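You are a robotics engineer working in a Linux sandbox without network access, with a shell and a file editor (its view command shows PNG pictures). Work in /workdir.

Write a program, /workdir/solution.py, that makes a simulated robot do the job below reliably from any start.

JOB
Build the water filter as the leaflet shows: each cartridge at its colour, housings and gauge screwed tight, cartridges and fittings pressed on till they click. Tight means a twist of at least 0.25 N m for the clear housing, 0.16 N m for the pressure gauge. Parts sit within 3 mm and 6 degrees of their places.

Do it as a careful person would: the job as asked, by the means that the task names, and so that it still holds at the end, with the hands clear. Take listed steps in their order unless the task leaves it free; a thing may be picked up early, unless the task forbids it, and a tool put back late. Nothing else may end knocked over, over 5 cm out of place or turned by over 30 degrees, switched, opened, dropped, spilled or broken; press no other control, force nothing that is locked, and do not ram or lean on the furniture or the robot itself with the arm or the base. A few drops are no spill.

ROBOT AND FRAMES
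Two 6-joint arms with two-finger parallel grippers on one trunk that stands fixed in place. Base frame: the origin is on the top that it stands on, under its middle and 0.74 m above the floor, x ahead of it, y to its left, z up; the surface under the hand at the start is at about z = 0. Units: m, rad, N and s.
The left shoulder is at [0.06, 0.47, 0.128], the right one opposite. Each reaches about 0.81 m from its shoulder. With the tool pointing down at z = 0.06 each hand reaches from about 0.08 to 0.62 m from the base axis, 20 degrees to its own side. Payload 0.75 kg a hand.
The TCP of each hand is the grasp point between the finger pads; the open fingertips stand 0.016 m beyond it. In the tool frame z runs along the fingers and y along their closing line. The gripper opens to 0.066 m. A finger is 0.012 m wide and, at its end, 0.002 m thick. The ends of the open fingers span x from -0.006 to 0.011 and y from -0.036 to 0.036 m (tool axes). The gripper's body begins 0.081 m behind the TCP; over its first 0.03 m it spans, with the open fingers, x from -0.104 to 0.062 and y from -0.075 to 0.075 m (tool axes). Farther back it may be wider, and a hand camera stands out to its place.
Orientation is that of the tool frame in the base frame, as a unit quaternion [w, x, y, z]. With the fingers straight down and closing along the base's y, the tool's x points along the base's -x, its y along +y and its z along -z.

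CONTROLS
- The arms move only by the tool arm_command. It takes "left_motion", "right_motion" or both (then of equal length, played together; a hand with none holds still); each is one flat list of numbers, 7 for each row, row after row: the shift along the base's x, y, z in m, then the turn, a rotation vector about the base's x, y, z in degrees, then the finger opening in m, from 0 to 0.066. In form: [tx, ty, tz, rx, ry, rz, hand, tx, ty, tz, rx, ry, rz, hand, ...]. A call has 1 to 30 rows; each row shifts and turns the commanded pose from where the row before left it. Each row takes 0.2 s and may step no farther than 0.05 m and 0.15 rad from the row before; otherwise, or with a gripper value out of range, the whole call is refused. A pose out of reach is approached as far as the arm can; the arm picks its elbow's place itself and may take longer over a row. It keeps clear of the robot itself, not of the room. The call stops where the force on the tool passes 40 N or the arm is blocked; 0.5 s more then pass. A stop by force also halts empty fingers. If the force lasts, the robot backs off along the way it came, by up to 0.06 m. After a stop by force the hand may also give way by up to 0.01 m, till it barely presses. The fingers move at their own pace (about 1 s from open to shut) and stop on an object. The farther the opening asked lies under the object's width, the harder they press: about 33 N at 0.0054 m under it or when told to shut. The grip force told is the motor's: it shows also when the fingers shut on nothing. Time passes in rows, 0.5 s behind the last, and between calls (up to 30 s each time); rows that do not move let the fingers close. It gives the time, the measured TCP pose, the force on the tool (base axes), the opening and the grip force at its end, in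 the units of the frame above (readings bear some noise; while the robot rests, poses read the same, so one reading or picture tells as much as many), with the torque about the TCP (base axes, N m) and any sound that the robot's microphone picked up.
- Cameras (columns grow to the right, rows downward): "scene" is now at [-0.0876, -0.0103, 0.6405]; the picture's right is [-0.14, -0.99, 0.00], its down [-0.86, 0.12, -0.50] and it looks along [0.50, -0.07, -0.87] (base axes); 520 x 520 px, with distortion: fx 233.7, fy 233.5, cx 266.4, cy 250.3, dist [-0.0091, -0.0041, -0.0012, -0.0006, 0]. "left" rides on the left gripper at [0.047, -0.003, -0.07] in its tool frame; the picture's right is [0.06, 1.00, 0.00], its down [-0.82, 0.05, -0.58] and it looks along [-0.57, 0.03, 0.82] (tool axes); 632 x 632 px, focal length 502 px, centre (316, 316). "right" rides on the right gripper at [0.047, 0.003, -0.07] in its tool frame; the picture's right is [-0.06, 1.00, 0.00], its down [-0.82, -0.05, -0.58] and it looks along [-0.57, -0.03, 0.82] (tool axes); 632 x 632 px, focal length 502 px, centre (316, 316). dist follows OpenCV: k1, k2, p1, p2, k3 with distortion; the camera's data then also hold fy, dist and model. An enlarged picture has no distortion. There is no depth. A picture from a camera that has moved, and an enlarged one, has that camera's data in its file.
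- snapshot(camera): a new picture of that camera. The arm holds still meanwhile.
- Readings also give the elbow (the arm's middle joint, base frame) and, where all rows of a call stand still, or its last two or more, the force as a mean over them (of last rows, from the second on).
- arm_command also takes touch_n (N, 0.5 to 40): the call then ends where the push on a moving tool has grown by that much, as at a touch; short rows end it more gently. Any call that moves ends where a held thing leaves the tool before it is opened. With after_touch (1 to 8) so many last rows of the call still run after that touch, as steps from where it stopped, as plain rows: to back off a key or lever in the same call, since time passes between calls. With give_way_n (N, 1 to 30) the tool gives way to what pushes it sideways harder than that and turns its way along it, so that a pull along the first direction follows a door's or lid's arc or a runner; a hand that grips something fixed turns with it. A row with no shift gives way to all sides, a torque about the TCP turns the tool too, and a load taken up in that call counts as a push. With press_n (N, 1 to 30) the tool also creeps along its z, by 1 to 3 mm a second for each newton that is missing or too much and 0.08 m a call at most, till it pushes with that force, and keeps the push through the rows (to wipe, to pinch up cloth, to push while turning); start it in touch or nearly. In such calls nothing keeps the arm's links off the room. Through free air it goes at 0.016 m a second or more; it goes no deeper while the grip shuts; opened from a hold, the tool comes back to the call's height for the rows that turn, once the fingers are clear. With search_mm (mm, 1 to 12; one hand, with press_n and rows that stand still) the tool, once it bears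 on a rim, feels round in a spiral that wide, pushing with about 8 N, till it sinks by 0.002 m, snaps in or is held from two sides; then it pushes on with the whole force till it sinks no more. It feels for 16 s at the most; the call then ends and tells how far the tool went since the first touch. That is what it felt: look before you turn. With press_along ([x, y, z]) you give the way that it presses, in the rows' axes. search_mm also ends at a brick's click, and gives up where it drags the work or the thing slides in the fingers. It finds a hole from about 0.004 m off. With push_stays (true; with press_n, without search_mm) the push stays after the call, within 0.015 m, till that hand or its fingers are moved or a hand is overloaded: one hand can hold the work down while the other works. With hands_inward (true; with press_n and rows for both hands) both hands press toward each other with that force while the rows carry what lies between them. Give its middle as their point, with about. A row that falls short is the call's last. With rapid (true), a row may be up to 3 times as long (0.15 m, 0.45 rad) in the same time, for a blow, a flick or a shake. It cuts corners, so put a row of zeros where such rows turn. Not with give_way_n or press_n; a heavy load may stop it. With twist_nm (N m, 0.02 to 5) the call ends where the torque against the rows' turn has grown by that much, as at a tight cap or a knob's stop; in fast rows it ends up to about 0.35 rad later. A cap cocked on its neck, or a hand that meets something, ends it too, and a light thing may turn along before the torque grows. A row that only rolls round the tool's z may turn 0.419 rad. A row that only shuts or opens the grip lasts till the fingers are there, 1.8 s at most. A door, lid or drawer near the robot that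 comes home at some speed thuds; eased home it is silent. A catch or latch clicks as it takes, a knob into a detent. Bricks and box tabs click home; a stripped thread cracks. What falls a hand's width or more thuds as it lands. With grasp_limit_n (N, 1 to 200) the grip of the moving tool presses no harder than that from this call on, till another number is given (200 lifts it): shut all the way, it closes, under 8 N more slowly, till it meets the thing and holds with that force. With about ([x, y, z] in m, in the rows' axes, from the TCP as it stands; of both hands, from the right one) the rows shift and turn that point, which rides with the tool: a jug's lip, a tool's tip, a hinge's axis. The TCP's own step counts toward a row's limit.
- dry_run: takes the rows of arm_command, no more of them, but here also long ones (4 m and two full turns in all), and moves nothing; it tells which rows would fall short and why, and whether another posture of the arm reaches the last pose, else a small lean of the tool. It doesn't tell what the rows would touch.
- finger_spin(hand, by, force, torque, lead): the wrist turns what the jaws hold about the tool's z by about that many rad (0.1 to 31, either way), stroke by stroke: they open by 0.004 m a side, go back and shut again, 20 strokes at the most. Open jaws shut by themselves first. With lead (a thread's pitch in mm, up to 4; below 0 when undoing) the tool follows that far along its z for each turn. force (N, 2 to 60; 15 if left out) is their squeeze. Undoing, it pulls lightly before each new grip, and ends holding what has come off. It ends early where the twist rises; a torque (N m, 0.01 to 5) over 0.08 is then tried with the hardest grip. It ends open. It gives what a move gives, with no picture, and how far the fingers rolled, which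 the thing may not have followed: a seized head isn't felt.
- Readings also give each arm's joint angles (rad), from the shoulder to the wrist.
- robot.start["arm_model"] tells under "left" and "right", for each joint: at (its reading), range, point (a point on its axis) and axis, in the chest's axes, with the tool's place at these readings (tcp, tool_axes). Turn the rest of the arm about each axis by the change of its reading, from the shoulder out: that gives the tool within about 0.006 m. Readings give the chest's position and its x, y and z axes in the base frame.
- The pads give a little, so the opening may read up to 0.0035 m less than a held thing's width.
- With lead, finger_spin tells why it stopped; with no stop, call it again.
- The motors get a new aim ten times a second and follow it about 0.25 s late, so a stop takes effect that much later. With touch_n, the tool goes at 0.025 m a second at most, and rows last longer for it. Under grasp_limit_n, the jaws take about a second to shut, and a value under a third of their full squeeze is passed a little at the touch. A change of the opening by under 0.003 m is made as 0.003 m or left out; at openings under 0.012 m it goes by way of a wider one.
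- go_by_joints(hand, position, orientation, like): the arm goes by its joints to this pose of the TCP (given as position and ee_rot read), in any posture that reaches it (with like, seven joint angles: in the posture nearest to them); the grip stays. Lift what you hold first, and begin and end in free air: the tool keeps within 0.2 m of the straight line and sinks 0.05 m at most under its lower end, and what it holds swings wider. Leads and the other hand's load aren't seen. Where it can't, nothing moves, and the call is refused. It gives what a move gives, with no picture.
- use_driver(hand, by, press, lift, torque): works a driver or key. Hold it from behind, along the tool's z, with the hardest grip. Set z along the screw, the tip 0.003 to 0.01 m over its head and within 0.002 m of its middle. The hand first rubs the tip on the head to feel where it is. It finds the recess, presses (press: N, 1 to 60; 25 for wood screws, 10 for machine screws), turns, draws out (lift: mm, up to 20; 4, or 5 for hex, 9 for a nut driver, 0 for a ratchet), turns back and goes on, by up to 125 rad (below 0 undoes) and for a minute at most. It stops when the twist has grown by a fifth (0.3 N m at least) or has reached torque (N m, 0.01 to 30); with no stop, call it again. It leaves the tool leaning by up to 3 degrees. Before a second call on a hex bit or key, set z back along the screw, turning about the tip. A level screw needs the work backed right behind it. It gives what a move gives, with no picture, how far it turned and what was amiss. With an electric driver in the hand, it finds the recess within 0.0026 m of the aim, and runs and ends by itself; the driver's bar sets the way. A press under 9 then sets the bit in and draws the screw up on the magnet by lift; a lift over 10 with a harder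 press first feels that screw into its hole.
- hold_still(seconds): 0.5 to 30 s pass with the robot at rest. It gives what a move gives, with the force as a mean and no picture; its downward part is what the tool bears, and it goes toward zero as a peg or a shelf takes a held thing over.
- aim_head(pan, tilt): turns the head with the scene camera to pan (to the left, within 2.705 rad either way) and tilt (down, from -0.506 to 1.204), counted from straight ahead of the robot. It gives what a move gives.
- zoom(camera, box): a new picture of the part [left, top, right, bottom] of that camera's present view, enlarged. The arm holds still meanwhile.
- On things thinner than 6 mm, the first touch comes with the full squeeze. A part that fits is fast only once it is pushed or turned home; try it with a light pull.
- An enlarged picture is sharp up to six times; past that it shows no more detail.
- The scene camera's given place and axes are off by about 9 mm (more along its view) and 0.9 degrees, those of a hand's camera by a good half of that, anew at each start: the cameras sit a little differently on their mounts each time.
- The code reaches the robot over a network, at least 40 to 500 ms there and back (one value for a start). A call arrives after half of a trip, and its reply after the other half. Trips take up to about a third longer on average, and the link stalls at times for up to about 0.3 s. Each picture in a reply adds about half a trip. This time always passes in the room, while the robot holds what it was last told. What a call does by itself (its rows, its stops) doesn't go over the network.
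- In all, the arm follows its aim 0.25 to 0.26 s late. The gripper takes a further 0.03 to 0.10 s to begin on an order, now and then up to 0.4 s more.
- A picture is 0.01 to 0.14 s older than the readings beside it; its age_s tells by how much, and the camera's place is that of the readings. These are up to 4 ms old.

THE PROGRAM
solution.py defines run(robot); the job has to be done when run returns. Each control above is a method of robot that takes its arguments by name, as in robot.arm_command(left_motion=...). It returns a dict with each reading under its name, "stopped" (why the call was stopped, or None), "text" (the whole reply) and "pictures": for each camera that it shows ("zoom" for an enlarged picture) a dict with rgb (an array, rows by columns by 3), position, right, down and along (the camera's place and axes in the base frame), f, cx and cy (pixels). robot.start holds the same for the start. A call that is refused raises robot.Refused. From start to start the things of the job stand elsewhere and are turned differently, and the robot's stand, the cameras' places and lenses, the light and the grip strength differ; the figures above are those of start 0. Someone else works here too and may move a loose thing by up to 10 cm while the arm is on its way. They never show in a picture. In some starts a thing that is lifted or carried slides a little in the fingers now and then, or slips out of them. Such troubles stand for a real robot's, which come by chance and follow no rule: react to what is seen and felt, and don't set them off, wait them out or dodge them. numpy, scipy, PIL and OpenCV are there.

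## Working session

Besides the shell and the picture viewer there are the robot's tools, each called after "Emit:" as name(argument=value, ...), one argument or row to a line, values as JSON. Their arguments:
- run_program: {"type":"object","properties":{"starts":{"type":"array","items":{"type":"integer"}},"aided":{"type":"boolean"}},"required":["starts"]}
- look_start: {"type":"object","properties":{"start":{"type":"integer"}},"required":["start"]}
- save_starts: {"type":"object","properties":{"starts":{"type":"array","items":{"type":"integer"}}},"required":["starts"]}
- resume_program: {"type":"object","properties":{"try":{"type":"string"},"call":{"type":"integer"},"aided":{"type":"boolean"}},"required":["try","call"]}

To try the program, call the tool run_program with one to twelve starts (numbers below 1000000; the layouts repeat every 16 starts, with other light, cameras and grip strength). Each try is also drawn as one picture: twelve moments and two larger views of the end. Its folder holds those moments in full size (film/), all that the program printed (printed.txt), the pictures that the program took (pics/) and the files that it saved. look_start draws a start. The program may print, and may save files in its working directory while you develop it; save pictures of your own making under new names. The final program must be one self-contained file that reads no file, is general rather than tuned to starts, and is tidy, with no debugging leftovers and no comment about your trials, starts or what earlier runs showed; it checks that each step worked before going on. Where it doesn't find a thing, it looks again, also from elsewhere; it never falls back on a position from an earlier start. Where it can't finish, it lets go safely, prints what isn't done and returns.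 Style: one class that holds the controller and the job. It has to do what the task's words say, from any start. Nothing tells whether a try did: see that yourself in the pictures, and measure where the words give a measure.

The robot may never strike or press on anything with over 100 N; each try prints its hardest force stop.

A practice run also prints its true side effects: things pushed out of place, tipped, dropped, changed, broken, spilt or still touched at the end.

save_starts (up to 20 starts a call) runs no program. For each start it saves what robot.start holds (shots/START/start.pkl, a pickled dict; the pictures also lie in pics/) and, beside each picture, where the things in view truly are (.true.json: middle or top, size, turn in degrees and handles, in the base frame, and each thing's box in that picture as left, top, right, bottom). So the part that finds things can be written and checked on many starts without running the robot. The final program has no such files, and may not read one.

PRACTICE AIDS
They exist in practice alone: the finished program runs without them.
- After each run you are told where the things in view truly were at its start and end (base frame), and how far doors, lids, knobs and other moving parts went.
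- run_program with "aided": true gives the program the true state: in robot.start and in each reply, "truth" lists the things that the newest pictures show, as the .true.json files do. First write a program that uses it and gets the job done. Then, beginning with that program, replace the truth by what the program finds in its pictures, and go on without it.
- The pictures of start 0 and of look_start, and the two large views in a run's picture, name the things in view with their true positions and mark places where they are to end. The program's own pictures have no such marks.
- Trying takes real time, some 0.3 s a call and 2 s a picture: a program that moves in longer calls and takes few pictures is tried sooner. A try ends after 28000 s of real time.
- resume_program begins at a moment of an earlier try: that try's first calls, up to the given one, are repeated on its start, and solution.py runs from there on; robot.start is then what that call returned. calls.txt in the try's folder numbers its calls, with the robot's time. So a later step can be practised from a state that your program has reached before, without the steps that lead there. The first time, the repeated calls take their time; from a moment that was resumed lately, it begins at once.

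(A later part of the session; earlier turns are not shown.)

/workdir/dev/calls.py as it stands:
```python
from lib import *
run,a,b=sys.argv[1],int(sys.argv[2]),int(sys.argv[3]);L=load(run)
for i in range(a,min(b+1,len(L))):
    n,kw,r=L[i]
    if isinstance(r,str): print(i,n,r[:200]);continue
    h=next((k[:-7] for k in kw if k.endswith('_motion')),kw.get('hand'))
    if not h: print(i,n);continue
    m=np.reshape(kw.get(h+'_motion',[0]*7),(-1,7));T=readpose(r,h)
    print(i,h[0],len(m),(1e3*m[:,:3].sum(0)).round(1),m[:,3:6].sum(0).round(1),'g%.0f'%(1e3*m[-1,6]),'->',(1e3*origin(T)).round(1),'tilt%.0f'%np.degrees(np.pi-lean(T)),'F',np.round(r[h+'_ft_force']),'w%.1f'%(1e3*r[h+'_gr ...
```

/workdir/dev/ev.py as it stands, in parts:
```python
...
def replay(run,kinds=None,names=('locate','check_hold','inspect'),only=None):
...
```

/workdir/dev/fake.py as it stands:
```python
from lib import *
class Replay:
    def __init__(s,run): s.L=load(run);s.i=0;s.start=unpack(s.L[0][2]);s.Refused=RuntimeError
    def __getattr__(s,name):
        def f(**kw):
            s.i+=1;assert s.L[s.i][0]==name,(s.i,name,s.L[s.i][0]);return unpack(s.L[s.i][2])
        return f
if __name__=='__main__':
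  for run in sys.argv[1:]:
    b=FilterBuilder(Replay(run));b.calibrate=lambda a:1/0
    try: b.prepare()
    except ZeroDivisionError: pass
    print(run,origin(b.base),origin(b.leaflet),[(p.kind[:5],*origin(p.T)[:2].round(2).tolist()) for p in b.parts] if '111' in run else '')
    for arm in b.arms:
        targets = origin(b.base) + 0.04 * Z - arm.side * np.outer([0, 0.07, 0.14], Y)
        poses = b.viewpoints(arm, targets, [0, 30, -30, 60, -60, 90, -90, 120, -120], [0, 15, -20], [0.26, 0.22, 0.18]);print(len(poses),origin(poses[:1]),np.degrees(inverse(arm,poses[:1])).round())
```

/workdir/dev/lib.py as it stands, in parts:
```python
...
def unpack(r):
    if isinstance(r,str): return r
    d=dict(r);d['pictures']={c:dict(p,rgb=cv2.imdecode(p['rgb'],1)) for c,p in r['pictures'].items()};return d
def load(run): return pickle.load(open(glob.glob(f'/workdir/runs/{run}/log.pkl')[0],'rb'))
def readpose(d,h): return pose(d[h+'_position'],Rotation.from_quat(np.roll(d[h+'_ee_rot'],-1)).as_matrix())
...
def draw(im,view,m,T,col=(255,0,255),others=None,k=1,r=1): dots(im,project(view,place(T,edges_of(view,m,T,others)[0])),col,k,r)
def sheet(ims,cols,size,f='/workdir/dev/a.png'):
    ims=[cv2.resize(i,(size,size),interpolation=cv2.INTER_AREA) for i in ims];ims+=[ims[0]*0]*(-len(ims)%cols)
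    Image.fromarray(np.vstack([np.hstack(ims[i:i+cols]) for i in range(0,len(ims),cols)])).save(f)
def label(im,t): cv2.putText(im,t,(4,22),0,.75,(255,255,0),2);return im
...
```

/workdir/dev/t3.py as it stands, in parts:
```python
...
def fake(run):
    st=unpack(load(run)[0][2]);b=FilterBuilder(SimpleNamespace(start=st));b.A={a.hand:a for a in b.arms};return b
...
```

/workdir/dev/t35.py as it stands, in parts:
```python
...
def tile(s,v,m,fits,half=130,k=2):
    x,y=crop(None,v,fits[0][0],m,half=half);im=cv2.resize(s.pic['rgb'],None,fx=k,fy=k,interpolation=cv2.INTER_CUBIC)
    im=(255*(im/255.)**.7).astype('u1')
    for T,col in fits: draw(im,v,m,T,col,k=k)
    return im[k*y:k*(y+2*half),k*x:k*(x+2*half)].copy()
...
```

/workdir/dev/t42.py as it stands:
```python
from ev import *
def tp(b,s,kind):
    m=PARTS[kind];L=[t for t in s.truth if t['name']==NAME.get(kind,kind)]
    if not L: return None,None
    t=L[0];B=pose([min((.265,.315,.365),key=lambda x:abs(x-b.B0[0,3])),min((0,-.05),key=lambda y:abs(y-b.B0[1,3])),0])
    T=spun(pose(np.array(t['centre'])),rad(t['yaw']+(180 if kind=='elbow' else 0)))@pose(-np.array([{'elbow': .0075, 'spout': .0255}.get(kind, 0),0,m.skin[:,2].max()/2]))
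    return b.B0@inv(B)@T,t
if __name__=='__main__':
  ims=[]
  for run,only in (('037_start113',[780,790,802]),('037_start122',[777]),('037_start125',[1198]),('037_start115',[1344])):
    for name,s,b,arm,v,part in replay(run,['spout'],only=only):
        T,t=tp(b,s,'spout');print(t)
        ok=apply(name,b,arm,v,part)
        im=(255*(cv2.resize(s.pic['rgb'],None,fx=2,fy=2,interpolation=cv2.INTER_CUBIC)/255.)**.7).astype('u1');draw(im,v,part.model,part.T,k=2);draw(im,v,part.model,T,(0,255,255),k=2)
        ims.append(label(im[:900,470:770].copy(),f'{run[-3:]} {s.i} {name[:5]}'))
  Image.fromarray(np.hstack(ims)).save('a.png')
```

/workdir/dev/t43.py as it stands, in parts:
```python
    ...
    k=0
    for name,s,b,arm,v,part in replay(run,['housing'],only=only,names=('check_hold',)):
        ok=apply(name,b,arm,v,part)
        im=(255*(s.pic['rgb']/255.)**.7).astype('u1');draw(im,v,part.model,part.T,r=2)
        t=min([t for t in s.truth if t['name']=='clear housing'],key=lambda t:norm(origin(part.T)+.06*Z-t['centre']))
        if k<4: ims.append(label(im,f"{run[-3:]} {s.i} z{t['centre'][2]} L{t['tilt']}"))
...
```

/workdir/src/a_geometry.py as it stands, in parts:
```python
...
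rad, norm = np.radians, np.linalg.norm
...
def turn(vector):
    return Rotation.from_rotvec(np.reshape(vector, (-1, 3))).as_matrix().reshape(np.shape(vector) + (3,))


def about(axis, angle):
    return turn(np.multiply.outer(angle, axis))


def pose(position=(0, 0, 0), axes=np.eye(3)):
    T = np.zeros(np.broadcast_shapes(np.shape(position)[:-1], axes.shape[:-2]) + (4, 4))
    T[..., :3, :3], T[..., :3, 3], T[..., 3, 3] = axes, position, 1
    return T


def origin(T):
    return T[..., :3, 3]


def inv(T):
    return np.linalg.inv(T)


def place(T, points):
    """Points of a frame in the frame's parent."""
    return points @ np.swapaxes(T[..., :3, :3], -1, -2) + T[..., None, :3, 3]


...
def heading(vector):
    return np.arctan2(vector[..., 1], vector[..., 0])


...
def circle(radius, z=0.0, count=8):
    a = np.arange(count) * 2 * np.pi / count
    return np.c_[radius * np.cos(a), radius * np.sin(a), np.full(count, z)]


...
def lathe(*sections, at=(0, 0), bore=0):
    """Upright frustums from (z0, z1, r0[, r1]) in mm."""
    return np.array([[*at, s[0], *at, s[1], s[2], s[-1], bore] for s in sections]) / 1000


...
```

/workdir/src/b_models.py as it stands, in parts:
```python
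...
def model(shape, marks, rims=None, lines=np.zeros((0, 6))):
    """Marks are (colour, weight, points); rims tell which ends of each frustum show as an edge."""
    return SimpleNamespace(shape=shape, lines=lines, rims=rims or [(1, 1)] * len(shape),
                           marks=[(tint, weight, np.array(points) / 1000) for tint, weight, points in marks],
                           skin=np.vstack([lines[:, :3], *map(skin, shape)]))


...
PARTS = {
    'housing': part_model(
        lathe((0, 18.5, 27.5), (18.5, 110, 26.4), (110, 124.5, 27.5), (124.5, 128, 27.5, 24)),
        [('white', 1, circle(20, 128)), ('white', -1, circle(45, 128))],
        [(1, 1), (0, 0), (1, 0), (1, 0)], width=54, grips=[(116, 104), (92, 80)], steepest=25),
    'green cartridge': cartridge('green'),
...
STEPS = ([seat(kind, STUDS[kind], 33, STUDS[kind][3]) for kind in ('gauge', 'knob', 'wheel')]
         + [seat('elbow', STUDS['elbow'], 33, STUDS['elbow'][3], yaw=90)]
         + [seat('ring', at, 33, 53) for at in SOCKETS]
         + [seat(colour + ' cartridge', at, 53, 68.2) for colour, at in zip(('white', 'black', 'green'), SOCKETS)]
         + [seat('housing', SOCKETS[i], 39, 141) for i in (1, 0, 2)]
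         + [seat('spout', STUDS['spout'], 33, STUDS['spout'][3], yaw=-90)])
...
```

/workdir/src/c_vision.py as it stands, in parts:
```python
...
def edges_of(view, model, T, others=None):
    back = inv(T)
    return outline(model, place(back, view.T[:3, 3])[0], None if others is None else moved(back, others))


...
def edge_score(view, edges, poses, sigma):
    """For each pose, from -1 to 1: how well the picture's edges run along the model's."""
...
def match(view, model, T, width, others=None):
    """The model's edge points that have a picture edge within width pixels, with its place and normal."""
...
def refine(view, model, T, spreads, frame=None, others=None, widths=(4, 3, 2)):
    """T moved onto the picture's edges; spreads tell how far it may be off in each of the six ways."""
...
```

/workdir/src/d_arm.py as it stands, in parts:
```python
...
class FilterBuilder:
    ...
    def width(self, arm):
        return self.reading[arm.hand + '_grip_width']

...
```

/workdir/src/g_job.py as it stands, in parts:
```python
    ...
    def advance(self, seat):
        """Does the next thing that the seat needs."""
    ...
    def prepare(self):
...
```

View /workdir/dev/a.png

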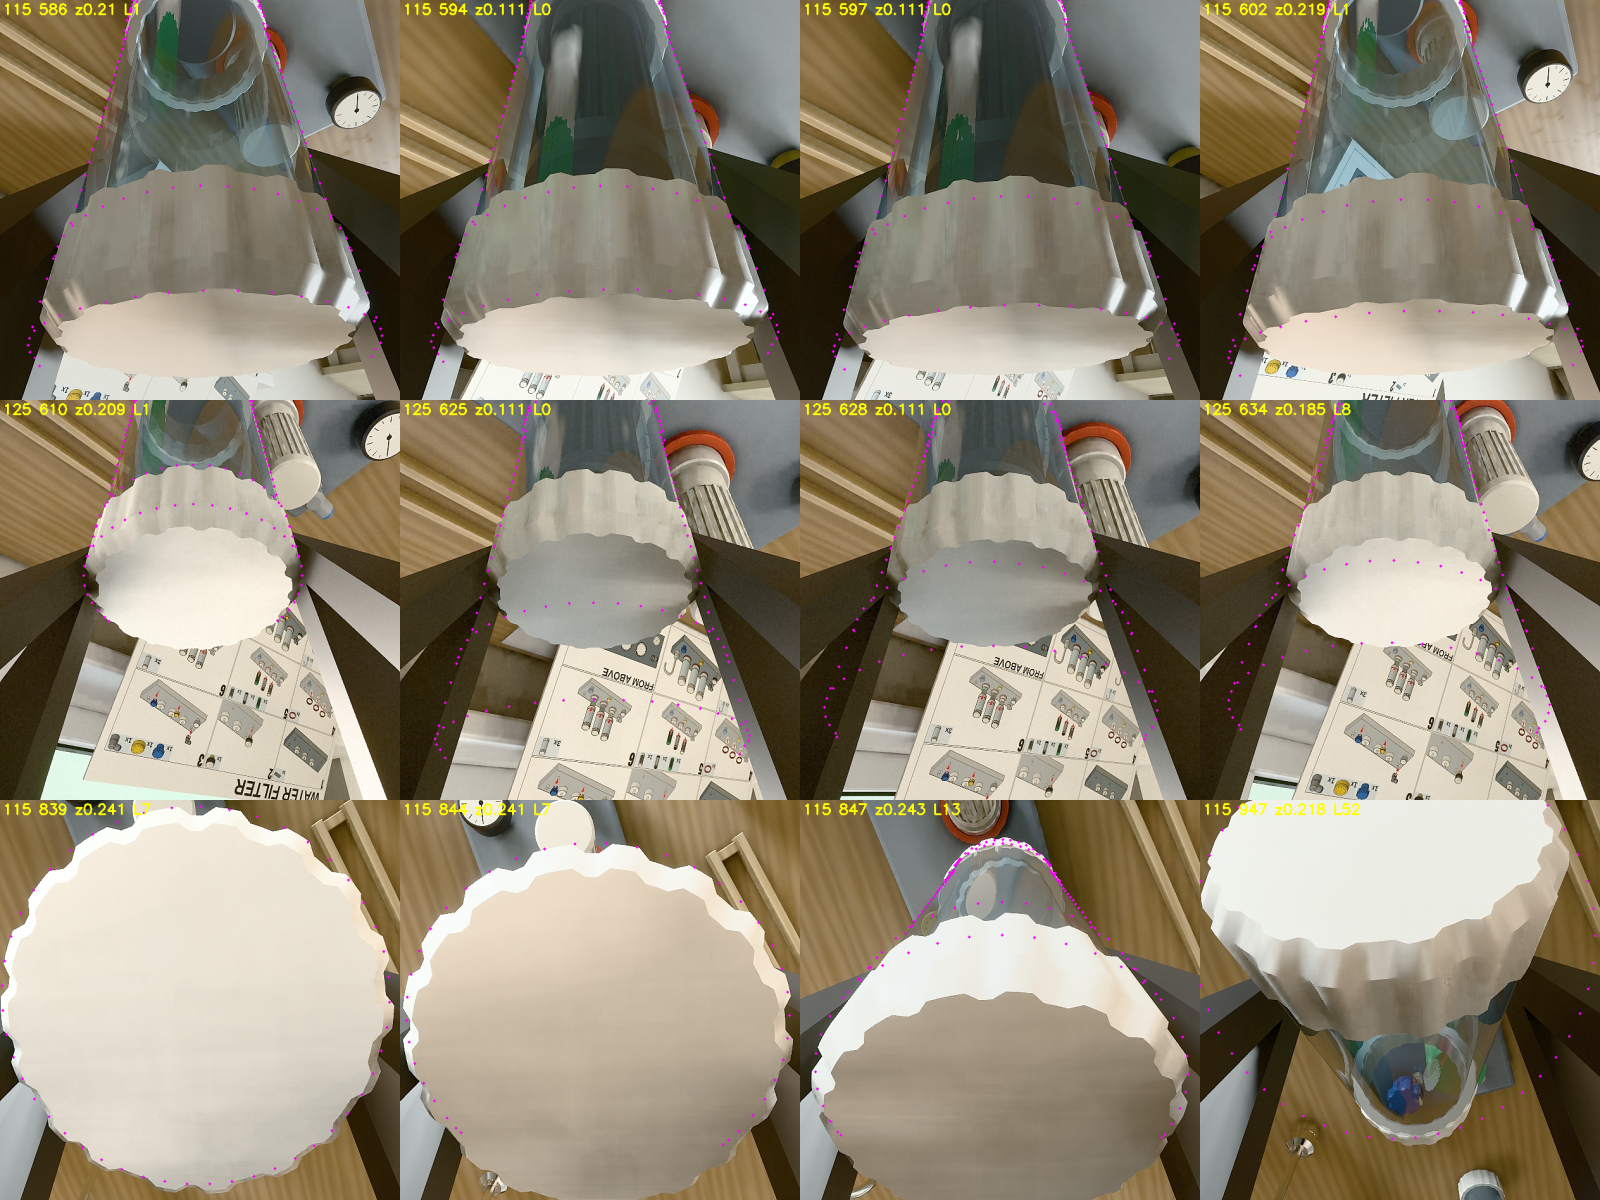

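```bash
cd /workdir/dev; python calls.py 037_start115 639 645; echo; python calls.py 037_start115 734 741; echo; python calls.py 037_start125 1073 1085; grep -h "out of reach" ../runs/037_start1{15,25}/trace.txt | cut -c1-200; python - <<'E'
from lib import *
for run,i in(('037_start115',740),('037_start125',1084)):
    L=load(run);print(L[i][2]['text'][:900]);h='right' if '115' in run else 'left';print(np.degrees(L[i-1][2][h+'_joint angles']),np.degrees(L[i][2][h+'_joint angles']))
E
```

```text
639 snapshot
640 r 6 [ 0.2  0.1 22.6] [ 0.6 -0.4 -0. ] g0 -> [328.5 -14.7 146. ] tilt20 F [ 3.  2. -5.] w51.3  
641 r 5 [ 4.3  4.1 12.6] [ 1.8 -1.3  0.3] g0 -> [328.  -11.  154.5] tilt21 F [-1. -3. -4.] w51.3  
642 r 14 [-181.1   60.2  -49.5] [ 0.7  0.4 14. ] g0 -> [237.5 118.1 165.2] tilt22 F [-1. -3.  0.] w0.0  stopped in row 6 (right hand): the held thing left the tool; the comma
643 r 1 [0. 0. 0.] [0. 0. 0.] g66 -> [237.4 118.  165.1] tilt22 F [0. 2. 0.] w65.6  
644 r 6 [-1.9 -6.3 21.7] [ 0.7 -0.2 -0. ] g66 -> [236.2 112.6 173.1] tilt21 F [ 2.  3. -2.] w65.6  
645 r 4 [ -5.4 -14.2  37.6] [ 0.9 -0.3  0.1] g66 -> [230.9  99.8 210. ] tilt22 F [-0.  0. -2.] w65.6  

734 r 5 [-10.   -7.  -55.1] [-0.1 -0.2  0.5] g66 -> [ 264.3 -247.9  116.3] tilt17 F [-0.  0.  1.] w65.6  
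735 r 5 [ -1.3  -3.9 -14.2] [-0.2  0.1 -0.3] g66 -> [ 263.3 -252.2  101.8] tilt17 F [-0.  0.  1.] w65.6  
736 r 3 [-1.1  0.4 -3.4] [ 0.5 -0.  -0.1] g66 -> [ 262.5 -252.5   97.3] tilt17 F [2. 1. 2.] w65.6  
737 r 1 [0. 0. 0.] [0 0 0] g0 -> [ 262.5 -252.7   97.2] tilt17 F [1. 2. 6.] w52.4  
738 r 6 [ 2.1  2.2 23.2] [ 1. -1. -0.] g0 -> [ 262.7 -252.8  110.6] tilt17 F [-0. -0. -3.] w52.4  
739 r 9 [  4.    3.2 172.9] [-1.1  0.8 -0.6] g0 -> [ 268.8 -246.7  288.2] tilt17 F [-2. -2. -4.] w52.4  
740 r 25 [ 53.  245.1  -9.4] [  19.4  -18.7 -154.1] g0 -> [321.7 -14.6 277.1] tilt9 F [-0. -2. -1.] w52.4  
741 r 6 [-11.3 -20.   19.3] [ 0.2 -0.2  0. ] g0 -> [312.1 -31.5 283.2] tilt8 F [ 2.  2. -1.] w52.4  

1073 l 4 [ 4.8 -1.5 -9.2] [0.8 0.2 0.5] g66 -> [387.5  28.2 143.7] tilt3 F [-5.  5. -2.] w65.9  
1074 l 4 [-0.3  1.4 -5.5] [0.6 0.2 0. ] g66 -> [387.4  28.4 139.2] tilt3 F [-1.  1.  0.] w65.9  
1075 l 7 [0. 0. 0.] [ -1.7 -10.6 161.4] g66 -> [385.9  27.9 139.3] tilt6 F [ 0. -1.  1.] w65.9  
1076 l 1 [0. 0. 0.] [0 0 0] g0 -> [388.3  27.6 140.7] tilt5 F [ 3. -3.  3.] w51.5  
1077 l 30 [0. 0. 0.] [   1.6   10.1 -153.4] g0 -> [387.4  29.3 138.1] tilt4 F [ 2. -4.  8.] w51.5 {'twist_nm': 0.2} 
1078 l 30 [0. 0. 0.] [   1.6   10.1 -153.4] g0 -> [388.4  28.5 137.5] tilt5 F [ 5. -8.  7.] w51.5 {'twist_nm': 0.2} 
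1079 l 2 [0. 0. 0.] [  0.1   0.7 -10.2] g0 -> [388.7  27.6 137.6] tilt5 F [ 1. -2. -0.] w51.5 {'twist_nm': 0.2} 
1080 l 1 [0. 0. 0.] [0. 0. 0.] g66 -> [388.3  28.3 137.7] tilt5 F [ 0.  0. -0.] w65.9  
1081 l 14 [0. 0. 0.] [ -3.3 -20.9 317.5] g66 -> [339.3  -6.2 148.7] tilt3 F [ -6. -15.  12.] w64.4  
1082 l 1 [0. 0. 0.] [0 0 0] g0 -> [361.6  10.3 146.3] tilt4 F [-4. -4.  8.] w0.0  
1083 l 1 [0. 0. 0.] [0. 0. 0.] g66 -> [336.1  -5.8 147.6] tilt4 F [-11.  -8.  10.] w64.1  
1084 l 23 [ 0.4  1.2 13.7] [  -0.5    9.6 -162.1] g66 -> [335.1  -3.7 147.7] tilt5 F [-7. -6.  6.] w64.8  
1085 l 8 [-32.7  56.4 126.7] [-2.9 -1.5  0.3] g66 -> [340.1  71.9 259. ] tilt5 F [ 1. -3. -1.] w65.9  
740     arm_ right hand out of reach, approached as far as the arm can: row 23 (row 23: the arm is stretched
740 SETBACK the right arm stopped: out of reach
1084     arm_ left hand out of reach, approached as far as the arm can: row 1 (row 1: the arm is stretched; s
1084 SETBACK the left arm stopped: out of reach
t: 1489.5
left_position: [0.2506, 0.5095, 0.2729]
left_ee_rot: [-0.005, -0.017, 1.0, 0.018]
left_ft_force: [1.3, -0.3, 0.3]
left_wrist_torque: [0.02, 0.0, 0.01]
left_grip_width: 0.066
left_grip_force: 0.0
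left_joint angles: [-0.164, -0.527, 0.0, 1.913, -0.038, 1.759, -0.138]
left_elbow: [-0.038, 0.4541, 0.4171]
right_position: [0.3217, -0.0146, 0.2771]
right_ee_rot: [-0.041, 0.753, 0.654, 0.062]
right_ft_force: [-0.5, -2.2, -1.4]
right_wrist_torque: [0.08, -0.05, 0.02]
right_grip_width: 0.0524
right_grip_force: 32.5
right_joint angles: [1.033, 0.731, 0.0, 0.267, 0.045, 1.998, 2.766]
right_elbow: [0.1849, -0.26, 0.3121]
right hand out of reach, approached as far as the arm can: row 23 (row 23: the arm is stretched; short by 0.004 m and 0.035 rad)
right joints allow a turn about the tool's z of: [0.175, -5.76]
chest position: [0.0001, -0.0001, 0.1282]
chest axes: [[1.0, 0.0, 0.0], [0.0, 1.
[ 47.8993   1.8908   0.      77.9223  -1.7762 117.3991  -2.1772] [ 59.1865  41.8832   0.      15.298    2.5783 114.477  158.4801]
t: 2197.8
left_position: [0.3351, -0.0037, 0.1477]
left_ee_rot: [-0.026, 0.761, -0.647, -0.035]
left_ft_force: [-6.7, -5.9, 6.0]
left_wrist_torque: [0.15, -0.43, -0.11]
left_grip_width: 0.0648
left_grip_force: 0.0
left_joint angles: [1.052, 0.97, 0.0, 0.267, -0.026, 1.988, 2.775]
left_elbow: [0.199, 0.2261, 0.2482]
left hand out of reach, approached as far as the arm can: row 1 (row 1: the arm is stretched; short by 0.01 m and 0.035 rad)
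right_position: [0.2335, -0.513, 0.2757]
right_ee_rot: [-0.019, 0.024, 0.999, -0.01]
right_ft_force: [-0.2, 0.9, -0.6]
right_wrist_torque: [-0.01, -0.02, 0.02]
right_grip_width: 0.0659
right_grip_force: 0.1
right_joint angles: [-0.213, -0.559, 0.0, 1.923, -0.028, 1.81, -0.171]
right_elbow: [-0.046, -0.447, 0.4138]
left joints allow a turn about the tool's z of: [5.76, -0.175]
chest position: [0.0002, -0.0001, 0.1281]
chest axes: [[1.0, 0.0, 0.0001], [0.0
[ 60.3898  55.6915   0.      15.1834  -1.4897 113.2738 161.9179] [ 60.2752  55.5769   0.      15.298   -1.4897 113.904  158.9958]
```

```bash
cd /workdir/dev; python - <<'E'
from lib import *
L=load('037_start125');h='left'
for i in range(1068,1085):
    n,kw,r=L[i]
    if n!='arm_command': continue
    m=np.reshape(kw[h+'_motion'],(-1,7));T=readpose(r,h)
    print(i,len(m),(1e3*m[:,:3].sum(0)).round(0),m[:,3:6].sum(0).round(0),T[:3,2].round(3),np.degrees(r[h+'_joint angles']).round(1),round(r['t'],1),[l[:110] for l in r['text'].split('\n') if not re.match(r'(left|right)_|t:|chest|head|(left|right) joints',l)])
print(L[1081][2]['text'])
E
grep -h calibrate ../runs/037_start125/trace.txt
```

```text
1069 17 [ 162. -452.  -70.] [ -2.  -5. -55.] [ 0.095 -0.039 -0.995] [54.  37.6  0.  37.5 -3.1 99.9 -0.1] 2161.0 []
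1070 2 [0. 0. 0.] [0. 0. 0.] [ 0.095 -0.039 -0.995] [54.1 37.6  0.  37.5 -3.1 99.9 -0.1] 2162.2 []
1072 5 [  1. -10. -54.] [ 5.  4. -1.] [ 0.026  0.038 -0.999] [ 54.5  44.3   0.   35.8  -2.6 100.8  -0.3] 2164.9 []
1073 4 [ 5. -2. -9.] [1. 0. 0.] [ 0.028  0.051 -0.998] [ 54.5  47.    0.   32.6  -3.  101.9   0. ] 2166.6 []
1074 4 [-0.  1. -6.] [1. 0. 0.] [ 0.024  0.053 -0.998] [ 54.5  46.9   0.   33.6  -3.  101.2   0. ] 2168.4 []
1075 7 [0. 0. 0.] [ -2. -11. 161.] [-0.008  0.103 -0.995] [ 54.7  54.4   0.   19.4  -3.2 111.2 160.9] 2170.7 []
1076 1 [0. 0. 0.] [0 0 0] [-0.003  0.091 -0.996] [ 54.4  54.    0.   19.9  -3.  110.4 161.3] 2172.5 []
1077 30 [0. 0. 0.] [   2.   10. -153.] [ 0.029  0.068 -0.997] [ 54.7  47.2   0.   33.4  -3.7 101.6   8.4] 2179.4 []
1078 30 [0. 0. 0.] [   2.   10. -153.] [-0.024  0.079 -0.997] [  54.    53.1    0.    22.2   -1.8  109.1 -145.2] 2186.3 []
1079 2 [0. 0. 0.] [  0.   1. -10.] [-0.019  0.085 -0.996] [  54.1   54.6    0.    19.3   -2.2  110.7 -155.7] 2187.6 []
1080 1 [0. 0. 0.] [0. 0. 0.] [-0.025  0.092 -0.995] [  54.1   55.6    0.    17.4   -2.1  112.  -156.4] 2189.2 []
1081 14 [0. 0. 0.] [ -3. -21. 318.] [-0.004  0.061 -0.998] [ 60.2  53.3   0.   19.6  -1.7 110.2 158.9] 2193.1 []
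1082 1 [0. 0. 0.] [0 0 0] [-0.012  0.077 -0.997] [ 57.4  53.5   0.   19.6  -1.9 110.8 161.9] 2194.7 []
1083 1 [0. 0. 0.] [0. 0. 0.] [-0.014  0.075 -0.997] [ 60.4  55.7   0.   15.2  -1.5 113.3 161.9] 2196.6 []
1084 23 [ 0.  1. 14.] [  -1.   10. -162.] [-0.02   0.085 -0.996] [ 60.3  55.6   0.   15.3  -1.5 113.9 159. ] 2197.8 ['left hand out of reach, approached as far as the arm can: row 1 (row 1: the arm is stretched; short by 0.01 m ']
t: 2193.1
left_position: [0.3393, -0.0062, 0.1487]
left_ee_rot: [-0.022, 0.762, -0.647, -0.021]
left_ft_force: [-6.3, -14.7, 12.1]
left_wrist_torque: [0.53, -0.62, -0.48]
left_grip_width: 0.0644
left_grip_force: 0.0
left_joint angles: [1.051, 0.93, 0.0, 0.342, -0.03, 1.923, 2.773]
left_elbow: [0.197, 0.2311, 0.2599]
right_position: [0.2335, -0.513, 0.2757]
right_ee_rot: [-0.019, 0.024, 0.999, -0.01]
right_ft_force: [0.7, -0.6, -0.1]
right_wrist_torque: [-0.01, 0.02, 0.0]
right_grip_width: 0.0659
right_grip_force: 0.1
right_joint angles: [-0.213, -0.559, 0.0, 1.923, -0.028, 1.81, -0.171]
right_elbow: [-0.046, -0.447, 0.4138]
left joints allow a turn about the tool's z of: [5.76, -0.175]
chest position: [0.0002, -0.0001, 0.1281]
chest axes: [[1.0, 0.0, 0.0002], [0.0, 1.0, 0.0001], [-0.0002, -0.0001, 1.0]]
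head pan, tilt: [0.0, 1.051]
38   calibrate left [ 0.   0.1 -0.1  2.8 -1.8  0.1] [0.8 -2.6 -8.4] [8.9 17.6 -0.3] q0.53
78   calibrate right [-0.3  0.3 -0.1  1.6 -2.3 -3.6] [2.8 0.8 -1.2] [-5.6 13.2 -1.4] q0.87
```

```bash
cd /workdir/dev; cat > t44.py <<'E'
from lib import *
for run in sys.argv[1:]:
    L=load(run);st=dict(L[0][2]);print(run)
    aim={h:readpose(st,h) for h in('left','right')};last=None
    for i,(n,kw,r) in enumerate(L[1:],1):
        if isinstance(r,str): continue
        if n=='arm_command':
            h=next(k[:-7] for k in kw if k.endswith('_motion'));m=np.reshape(kw[h+'_motion'],(-1,7));A=readpose(st,h);B=readpose(r,h)
            v=rad(m[:,3:6].sum(0))
            if not m[:,:3].any() and norm(v)>1.5 and m[0,6]>0 and not r['stopped']:
                a=v/norm(v)*np.sign(v@A[:3,2]);be=heading(origin(A)-[.06,.47 if h=='left' else -.47,0]);F=about(Z,be)
                M=(turn(v)-np.eye(3));w=np.linalg.lstsq(M[:2,:2],(B[:3,2]-A[:3,2])[:2],rcond=None)[0]
                q6=r[h+'_joint angles'][6]*(1 if h=='right' else -1);q60=st[h+'_joint angles'][6]*(1 if h=='right' else -1)
                w0=(F.T@about(a,-q60)@np.r_[w,0])[:2]
                print(f'  {i} {h[0]} {np.degrees(q60):.0f}->{np.degrees(q6):.0f} w',np.degrees(w0).round(1),'aim-read',np.degrees((F.T@(a-A[:3,2]))[:2]).round(1),'dpos',(1e3*(origin(B)-origin(A))).round(1),'F',np.round(r[h+'_ft_force']))
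            elif r['stopped']: print('  ',i,h[0],'stop',r['stopped'][-40:])
        st.update(r)
E
python t44.py 037_start113 | head -40; python t44.py 036_start98 | head -14
```

```text
037_start113
  133 l 2->-161 w [ 1.  -0.1] aim-read [-0.2  0.2] dpos [-2.7  2.6 -3.7] F [-2.  3. -0.]
  139 l 158->-161 w [ 0.9 -0.2] aim-read [1.9 0.3] dpos [-0.5  0.4 -0.9] F [-0.  1.  0.]
  145 l 157->-161 w [0.9 0.1] aim-read [1.8 0.4] dpos [-0.5  0.1  0.1] F [-2.  2. -1.]
  151 l 158->-161 w [0.9 0.2] aim-read [1.9 0.3] dpos [-0.7  0.6 -0.3] F [ 0.  1. -0.]
   153 l stop e commanded pose is now the measured one
  165 l 0->-162 w [ 0.3 -0.8] aim-read [1.3 0.7] dpos [ 0. -1.  5.] F [-0.  2. -2.]
   167 l stop e commanded pose is now the measured one
   233 l stop e commanded pose is now the measured one
   263 l stop e commanded pose is now the measured one
  582 r 1->-160 w [ 1.2 -0.1] aim-read [-0.1  0.1] dpos [ 0.2 -0.7 -1.1] F [-4. -6. -2.]
  588 r 158->-160 w [ 1.  -0.4] aim-read [2.4 0.2] dpos [ 0.5 -1.5  4. ] F [-3. -5. -1.]
  594 r 158->-160 w [ 1.  -0.4] aim-read [2.4 0.2] dpos [ 0.6 -1.2  2.4] F [-4. -6. -2.]
   597 r stop e commanded pose is now the measured one
  676 l 2->-161 w [ 0.  -0.2] aim-read [2.  0.1] dpos [0.  1.8 0. ] F [ 0.  0. -2.]
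  682 l 157->-160 w [ 0.1 -0.4] aim-read [ 2.2 -0.2] dpos [ 0.2 -0.6  0.1] F [ 1. -2. -1.]
  688 l 157->-160 w [ 0.5 -0.3] aim-read [2.3 0.1] dpos [0.8 0.2 2.1] F [-1.  1. -2.]
   691 l stop e commanded pose is now the measured one
  747 r 1->-160 w [ 0.3 -0.5] aim-read [1.4 0.5] dpos [-1.9 -0.9  4. ] F [-2. -4. -2.]
  753 r 158->-160 w [ 0.5 -0.4] aim-read [ 2.3 -0.3] dpos [ 0.3  0.2 -1.2] F [-1. -2. -1.]
  759 r 158->-160 w [ 0.9 -0.5] aim-read [2.5 0. ] dpos [-0.6  0.9 -1.1] F [-1. -1. -2.]
   762 r stop e commanded pose is now the measured one
036_start98
  131 l 1->-162 w [ 0.5 -0.1] aim-read [ 0.3 -0. ] dpos [-0.7  3.4 -2.5] F [-2.  3.  0.]
  137 l 156->-161 w [ 0.3 -0.1] aim-read [1.7 0. ] dpos [ 0.5  0.2 -0.2] F [-1.  2. -1.]
  143 l 156->-161 w [ 0.3 -0.2] aim-read [1.7 0. ] dpos [2.2 1.1 0.2] F [-0.  2. -1.]
  149 l 157->-161 w [ 0.4 -0.3] aim-read [1.8 0.1] dpos [1.4 0.2 0.2] F [-0.  1. -1.]
   151 l stop e commanded pose is now the measured one
  163 l -0->-163 w [ 0.2 -0.8] aim-read [1.4 0.6] dpos [ 1.1 -0.1  6.7] F [-2.  2. -1.]
   165 l stop e commanded pose is now the measured one
  177 l -1->-161 w [-0.6 -0.3] aim-read [1.8 0.5] dpos [ 3.1 -1.2 -4.7] F [ 2. -1. -0.]
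   179 l stop e commanded pose is now the measured one
  203 l 1->-162 w [-0.4 -0.4] aim-read [1.3 0.5] dpos [ 0.5  1.4 -7.8] F [ 1. -3. -0.]
   205 l stop e commanded pose is now the measured one
  217 l -1->-162 w [-0.7 -0.4] aim-read [1.9 0.5] dpos [ 2.  -2.2 -4.5] F [ 2. -3. -1.]
   219 l stop e commanded pose is now the measured one
```

```bash
cd /workdir/dev; python - <<'E'
from lib import *
for run in('037_start125','037_start115'):
    last=None
    for i,(n,kw,r) in enumerate(load(run)):
        if isinstance(r,str): continue
        if 'heard' in r['text'] and i>480: print(i,[l for l in r['text'].split('\n') if 'heard' in l])
        for t in r.get('truth') or []:
            if t['name']=='black cartridge' and i>480:
                k=(t['centre'][2],t['tilt'])
                if k!=last: print(run,i,t['centre'],t['tilt'],t['foot_top_z'])
                last=k
E
python calls.py 037_start125 670 677; cat ../runs/037_start125/printed.txt | tail -5
```

```text
037_start125 481 [0.198, 0.177, 0.044] 0 [0.0, 0.088]
037_start125 483 [0.198, 0.179, 0.057] 0 [0.013, 0.101]
037_start125 484 [0.199, 0.18, 0.207] 0 [0.163, 0.251]
037_start125 485 [0.364, -0.02, 0.208] 1 [0.163, 0.252]
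037_start125 486 [0.385, -0.048, 0.128] 0 [0.084, 0.172]
037_start125 487 [0.385, -0.048, 0.127] 0 [0.083, 0.171]
037_start125 489 [0.385, -0.051, 0.121] 0 [0.076, 0.165]
037_start125 490 [0.385, -0.051, 0.117] 0 [0.073, 0.161]
037_start125 491 [0.385, -0.051, 0.112] 0 [0.068, 0.156]
037_start125 494 [0.386, -0.053, 0.103] 4 [0.058, 0.149]
037_start125 497 [0.386, -0.055, 0.103] 8 [0.056, 0.15]
037_start125 498 [0.386, -0.054, 0.103] 6 [0.057, 0.15]
037_start125 499 [0.385, -0.051, 0.104] 2 [0.059, 0.148]
511 ['heard: snap']
037_start125 511 [0.386, -0.049, 0.097] 1 [0.053, 0.142]
037_start125 512 [0.385, -0.05, 0.097] 0 [0.053, 0.141]
037_start125 513 [0.385, -0.05, 0.097] 1 [0.053, 0.142]
586 ['heard: snap']
037_start125 623 [0.384, -0.051, 0.097] 0 [0.053, 0.141]
037_start125 630 [0.383, -0.057, 0.097] 1 [0.053, 0.142]
037_start125 652 [0.383, -0.056, 0.097] 2 [0.053, 0.142]
037_start125 654 [0.383, -0.056, 0.097] 1 [0.053, 0.142]
037_start125 673 [0.382, -0.057, 0.097] 0 [0.053, 0.142]
037_start125 674 [0.383, -0.057, 0.099] 0 [0.055, 0.143]
037_start125 1081 [0.39, -0.044, 0.099] 1 [0.055, 0.143]
037_start125 1085 [0.39, -0.044, 0.099] 0 [0.055, 0.143]
037_start115 481 [0.336, -0.001, 0.112] 1 [0.068, 0.157]
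037_start115 484 [0.334, 0.001, 0.103] 1 [0.059, 0.148]
487 ['heard: snap']
037_start115 487 [0.334, 0.0, 0.097] 0 [0.053, 0.141]
037_start115 488 [0.334, 0.0, 0.097] 1 [0.053, 0.141]
037_start115 489 [0.334, 0.0, 0.097] 0 [0.053, 0.141]
562 ['heard: snap']
037_start115 600 [0.333, -0.001, 0.097] 1 [0.053, 0.142]
037_start115 620 [0.329, -0.007, 0.098] 1 [0.053, 0.142]
037_start115 642 [0.328, 0.021, 0.1] 1 [0.056, 0.144]
037_start115 955 [0.328, 0.021, 0.1] 0 [0.056, 0.144]
037_start115 1182 [0.327, 0.021, 0.101] 0 [0.056, 0.145]
037_start115 1183 [0.327, 0.022, 0.1] 0 [0.056, 0.144]
1338 ['heard: snap']
670 snapshot
671 r 5 [ 0.6  0.7 10.3] [-0.5  0.4  0. ] g0 -> [388.1 -60.8 170.4] tilt7 F [-2. -2. -4.] w53.6  
672 r 7 [ 0.4 -0.9 25.5] [ 2.3 -2.2  0.3] g0 -> [389.5 -62.6 182.7] tilt8 F [-0.  1. -4.] w53.6  
673 r 5 [-0.4 -0.7 51.5] [-1.1  1.1 -0.6] g0 -> [389.3 -63.7 249.7] tilt8 F [-5. -5. -5.] w53.6  
674 r 9 [-209.3   45.2    6. ] [-1.8  2.1 34.4] g0 -> [198.2 -17.6 251.3] tilt5 F [-1. -4. -2.] w0.0  stopped in row 7 (right hand): the held thing left the tool; the comma
675 r 1 [0. 0. 0.] [0. 0. 0.] g66 -> [198.5 -17.2 251.4] tilt5 F [-1. -1. -0.] w65.9  
676 r 5 [-0.2 -0.1 10.7] [-0.5  0.3 -0.1] g66 -> [197.6 -18.3 263.1] tilt5 F [-1. -6. -4.] w65.9  
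677 r 4 [-1.4 -5.4 37.7] [-0.1 -0.1 -0.3] g66 -> [197.  -23.4 301.4] tilt5 F [-1. -6. -4.] w65.9  
not done ['housing', 'spout']
cpu 447
```

```bash
cd /workdir/dev; cat > t45.py <<'E'
import resource,tracemalloc
from lib import *
def rss(): return resource.getrusage(resource.RUSAGE_SELF).ru_maxrss//1024
print('import',rss())
L=load('037_start113')[:130];import gc;gc.collect();print('log',rss())
for n,kw,r in L:
    if n=='zoom': print(cv2.imdecode(r['pictures']['zoom']['rgb'],1).shape);break
pickle.dump(L,open('/tmp/short.pkl','wb'))
E
python t45.py; cat > t46.py <<'E'
import resource,tracemalloc
from lib import *
def rss(): return resource.getrusage(resource.RUSAGE_SELF).ru_maxrss//1024
print('import',rss())
import fake,lib
fake.load=lambda r:pickle.load(open('/tmp/short.pkl','rb'))
class R(fake.Replay):
    def __getattr__(s,name):
        def f(**kw):
            j=next((j for j in range(s.i+1,len(s.L)) if s.L[j][0]==name))
            if name=='arm_command' and j>s.i+1: return {'text':'','stopped':None}
            s.i=j;return unpack(s.L[j][2])
        return f
b=FilterBuilder(R(''));print('log',rss())
tracemalloc.start()
def wrapf(name):
    f=getattr(FilterBuilder,name)
    def g(*a,**k):
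        tracemalloc.reset_peak();r=f(*a,**k);print(name,'peak',tracemalloc.get_traced_memory()[1]>>20,'rss',rss());return r
    setattr(FilterBuilder,name,g)
for n in('find_base','detect','calibrate','survey','plan','follow_base','take'): wrapf(n)
b.prepare();b.advance(STEPS[0])
E
python t46.py 2>&1 | tail -20
```

```text
import 918
log 918
(520, 520, 3)
import 918
log 918
find_base peak 182 rss 918
detect peak 91 rss 918
calibrate peak 530 rss 918
calibrate peak 570 rss 918
detect peak 92 rss 918
detect peak 89 rss 918
detect peak 128 rss 918
survey peak 128 rss 918
follow_base peak 74 rss 918
detect peak 37 rss 918
survey peak 37 rss 918
plan peak 26 rss 918
take peak 74 rss 918
```

```bash
cd /workdir; sed -i 's/eye = place(part.grasps, CAMERA)\[:, :, 0\]/eye = origin(part.grasps @ pose(CAMERA))/' src/b_models.py; grep -n "place(.*CAMERA\|place(.*FINGERTIPS\|, point)" src/*.py | cut -c1-170; cd dev; time python t46.py 2>&1 | tail -20; python - <<'E'
from lib import *
for k,m in PARTS.items(): print(k,m.costs.min(1).round(1))
print(PARTS['spout'].costs[0].round(1),PARTS['elbow'].costs[0].round(1))
E
```

```text
src/d_arm.py:119:            points = place(forward(arm, q + 1e-4 * np.eye(7, 6)), point)[:, 0]
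src/d_arm.py:120:            errors.append(error := points[6] - place(goal, point)[0])
src/e_seeing.py:29:        eye, along = place(T, CAMERA)[:, 0], T[:, :3, :3] @ CAMERA_AXIS
src/g_job.py:134:        first = shifted(goal, touch + 0.003 * Z - place(goal, FINGERTIPS)[0] - (opening / 2 + 0.001) * out)
import 178
log 178
find_base peak 66 rss 206
detect peak 71 rss 208
calibrate peak 108 rss 250
calibrate peak 108 rss 252
detect peak 71 rss 252
detect peak 84 rss 252
detect peak 84 rss 279
survey peak 84 rss 279
follow_base peak 41 rss 279
detect peak 38 rss 279
survey peak 38 rss 279
plan peak 26 rss 279
take peak 61 rss 279
housing [ 0.   0.2  0.4  1.   6.1  2.3  7.4  4.   9.1  7.9 13.   0.5  0.8  0.8  1.5  6.6  2.8  7.9  4.5  9.6  8.4 13.5]
green cartridge [0.  0.2 0.4 1.  1.1 2.3 7.4 4.  9.1 7.9 8.  0.5 0.8 0.8 1.5 1.6 2.8 7.9 4.5 9.6 8.4 8.5]
black cartridge [0.  0.2 0.4 1.  1.1 2.3 7.4 4.  9.1 7.9 8.  0.5 0.8 0.8 1.5 1.6 2.8 7.9 4.5 9.6 8.4 8.5]
ring [0.  0.2 0.4 1.  1.1 2.3 2.4 4.  4.1 7.9 inf 0.  0.2 0.4 1.  1.1 2.3 2.4 4.  4.1 7.9 inf]
knob [0.  0.2 0.4 1.  1.1 2.3 5.3 4.  7.9 7.9 8. ]
wheel [0.  0.2 0.4 1.  1.1 2.3 2.9 4.  4.4 7.9 8. ]
gauge [0.  0.2 0.4 1.  1.1 2.3 7.4 4.  9.1 7.9 8. ]
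white cartridge [0.  0.2 0.4 1.  1.1 2.3 7.4 4.  9.1 7.9 8.  0.5 0.8 0.8 1.5 1.6 2.8 7.9 4.5 9.6 8.4 8.5]
elbow [0.  0.2 0.4 1.  1.1 2.3 2.8 4.  4.7 7.9 8. ]
spout [1.1 1.9 1.5 2.2 2.8 3.8 4.2 5.5 9.1 9.4 8.7 3.  1.2 2.8 1.5 1.7 2.8 4.8 4.9 8.  8.4 8.5]
[1.1 inf inf inf inf inf inf inf inf inf inf inf 5.9 inf inf inf inf inf inf inf inf inf inf inf] [0.  1.8 inf inf inf inf inf inf inf inf inf 6.  5.  6.  inf inf inf inf inf inf inf inf inf 1.8]
real	1m11.727s
user	1m20.312s
sys	0m0.753s
```

```bash
cd /workdir/dev; cat > t47.py <<'E'
from t42 import *
import copy
data=[]
for run in('037_start113','037_start115','037_start122','037_start125'):
    k=0
    for name,s,b,arm,v,part in replay(run,['housing'],names=('check_hold',)):
        B=pose([min((.265,.315,.365),key=lambda x:abs(x-b.B0[0,3])),min((0,-.05),key=lambda y:abs(y-b.B0[1,3])),0]);F=b.B0@inv(B)
        T=b.tool(arm)@arm.hold
        t=min([t for t in s.truth if t['name']=='clear housing'],key=lambda t:norm(origin(b.tool(arm))-t['centre']))
        c=place(F,np.array(t['centre']))[0]
        if t['tilt']>2 or (run[-3:]=='115' and 600<s.i<740) or (run[-3:]=='125' and 626<s.i<677): continue
        T0=pose(c-.064*Z);v.plain.tool=b.tool(arm)
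        data.append((run[-3:],s.i,v.plain,T0,b.tool(arm),b.width(arm)))
pickle.dump(data,open('/tmp/hous.pkl','wb'));print(len(data))
E
python t47.py; cat > t48.py <<'E'
from lib import *
data=pickle.load(open('/tmp/hous.pkl','rb'))
def var(shape,rims,marks,lines=np.zeros((0,6))): m=model(shape,marks,rims,lines);m.round=True;m.height=.128;return m
S=PARTS['housing'].shape
fl=np.vstack([np.c_[circle(.027,z,24),np.tile(Z,(24,1))] for z in(.113,.118,.122)])
V={'old':PARTS['housing'],
'grey':var(S,[(1,1),(0,0),(1,0),(1,0)],[('grey',1,circle(20,128)),('grey',-1,circle(38,128))]),
}
if __name__=='__main__':
  ims=[]
  for r,i,p,T0,tool,w in data:
    v=develop(p);m=PARTS['housing']
    T=refine(v,m,T0,[.001,.001,.0003,.01,.01,0],widths=(8,5,3,2))
    im=(255*(p.rgb/255.)**.7).astype('u1');draw(im,v,m,T,r=2);ims.append(label(im,f'{r} {i}'))
  sheet(ims[::2][:12],4,400)
E
python t48.py
```

```text
26
```

View /workdir/dev/a.png

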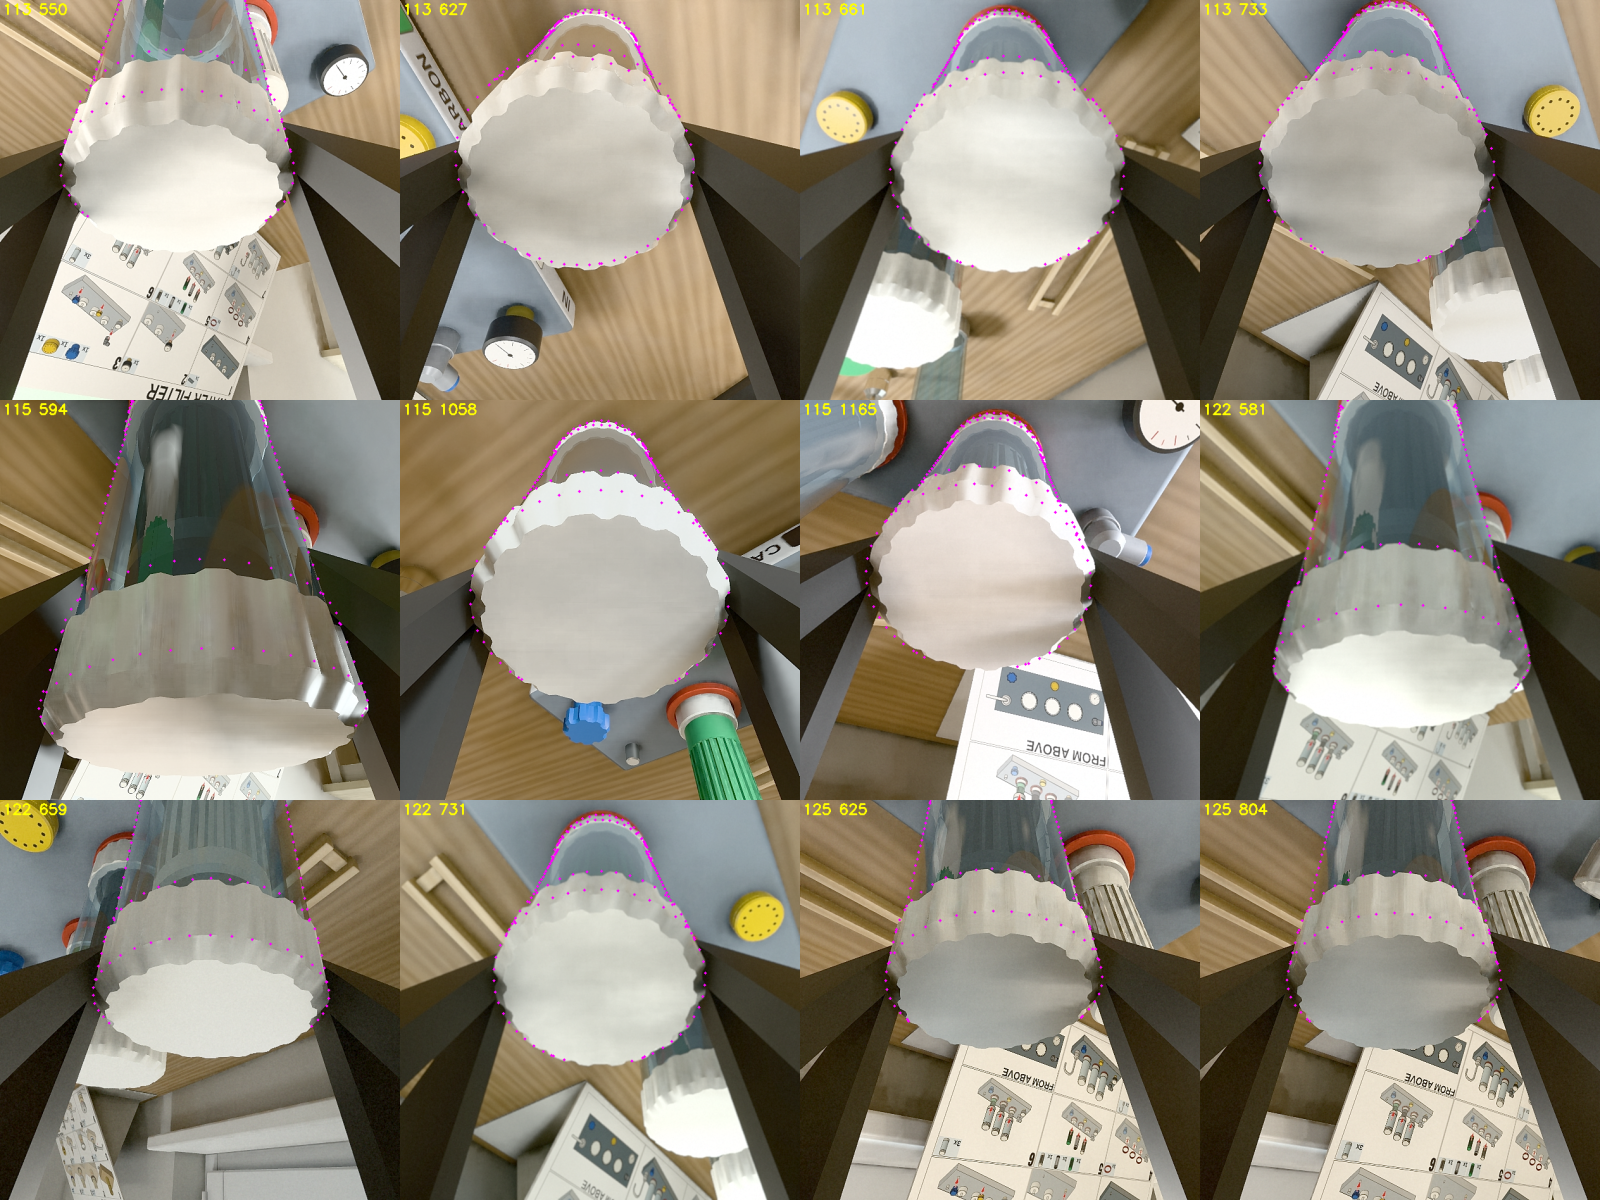

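```bash
cd /workdir/dev; cat > t49.py <<'E'
from t48 import *
views=[(develop(p),T0,tool) for r,i,p,T0,tool,w in data[::2]]
def mk(rt=24.5,rc=27.1,zc=110,zs=124.5,rb=26.4,rims=[(1,1),(0,0),(1,0),(0,1)],lines=np.zeros((0,6)),marks=None):
    return var(lathe((0,18.5,27.5),(18.5,zc,rb),(zc,zs,rc),(zs,128,rc,rt)),rims,marks or [('grey',1,circle(18,128)),('grey',-1,circle(45,128))],lines)
def ev(m,sig=3):
    q=[]
    for v,T0,tool in views:
        T=refine(v,m,T0,[.001,.001,.0003,.01,.01,0],widths=(8,5,3));q.append(edge_score(v,edges_of(v,m,T),T,sig))
    return np.mean(q).round(3)
if __name__=='__main__':
  print('old',ev(PARTS['housing']))
  for k,vals in dict(rt=[23,23.5,24,24.5,25,25.5],rc=[26.2,26.6,27,27.5],zc=[109,110,111,112],zs=[123,124.5,126],rb=[26,26.4,26.8]).items(): print(k,[(x,ev(mk(**{k:x}))) for x in vals])
E
python t49.py
```

```text
old 0.631
rt [(23, np.float64(0.654)), (23.5, np.float64(0.689)), (24, np.float64(0.696)), (24.5, np.float64(0.692)), (25, np.float64(0.663)), (25.5, np.float64(0.624))]
rc [(26.2, np.float64(0.663)), (26.6, np.float64(0.672)), (27, np.float64(0.693)), (27.5, np.float64(0.676))]
zc [(109, np.float64(0.665)), (110, np.float64(0.692)), (111, np.float64(0.695)), (112, np.float64(0.684))]
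zs [(123, np.float64(0.693)), (124.5, np.float64(0.692)), (126, np.float64(0.693))]
rb [(26, np.float64(0.677)), (26.4, np.float64(0.692)), (26.8, np.float64(0.684))]
```

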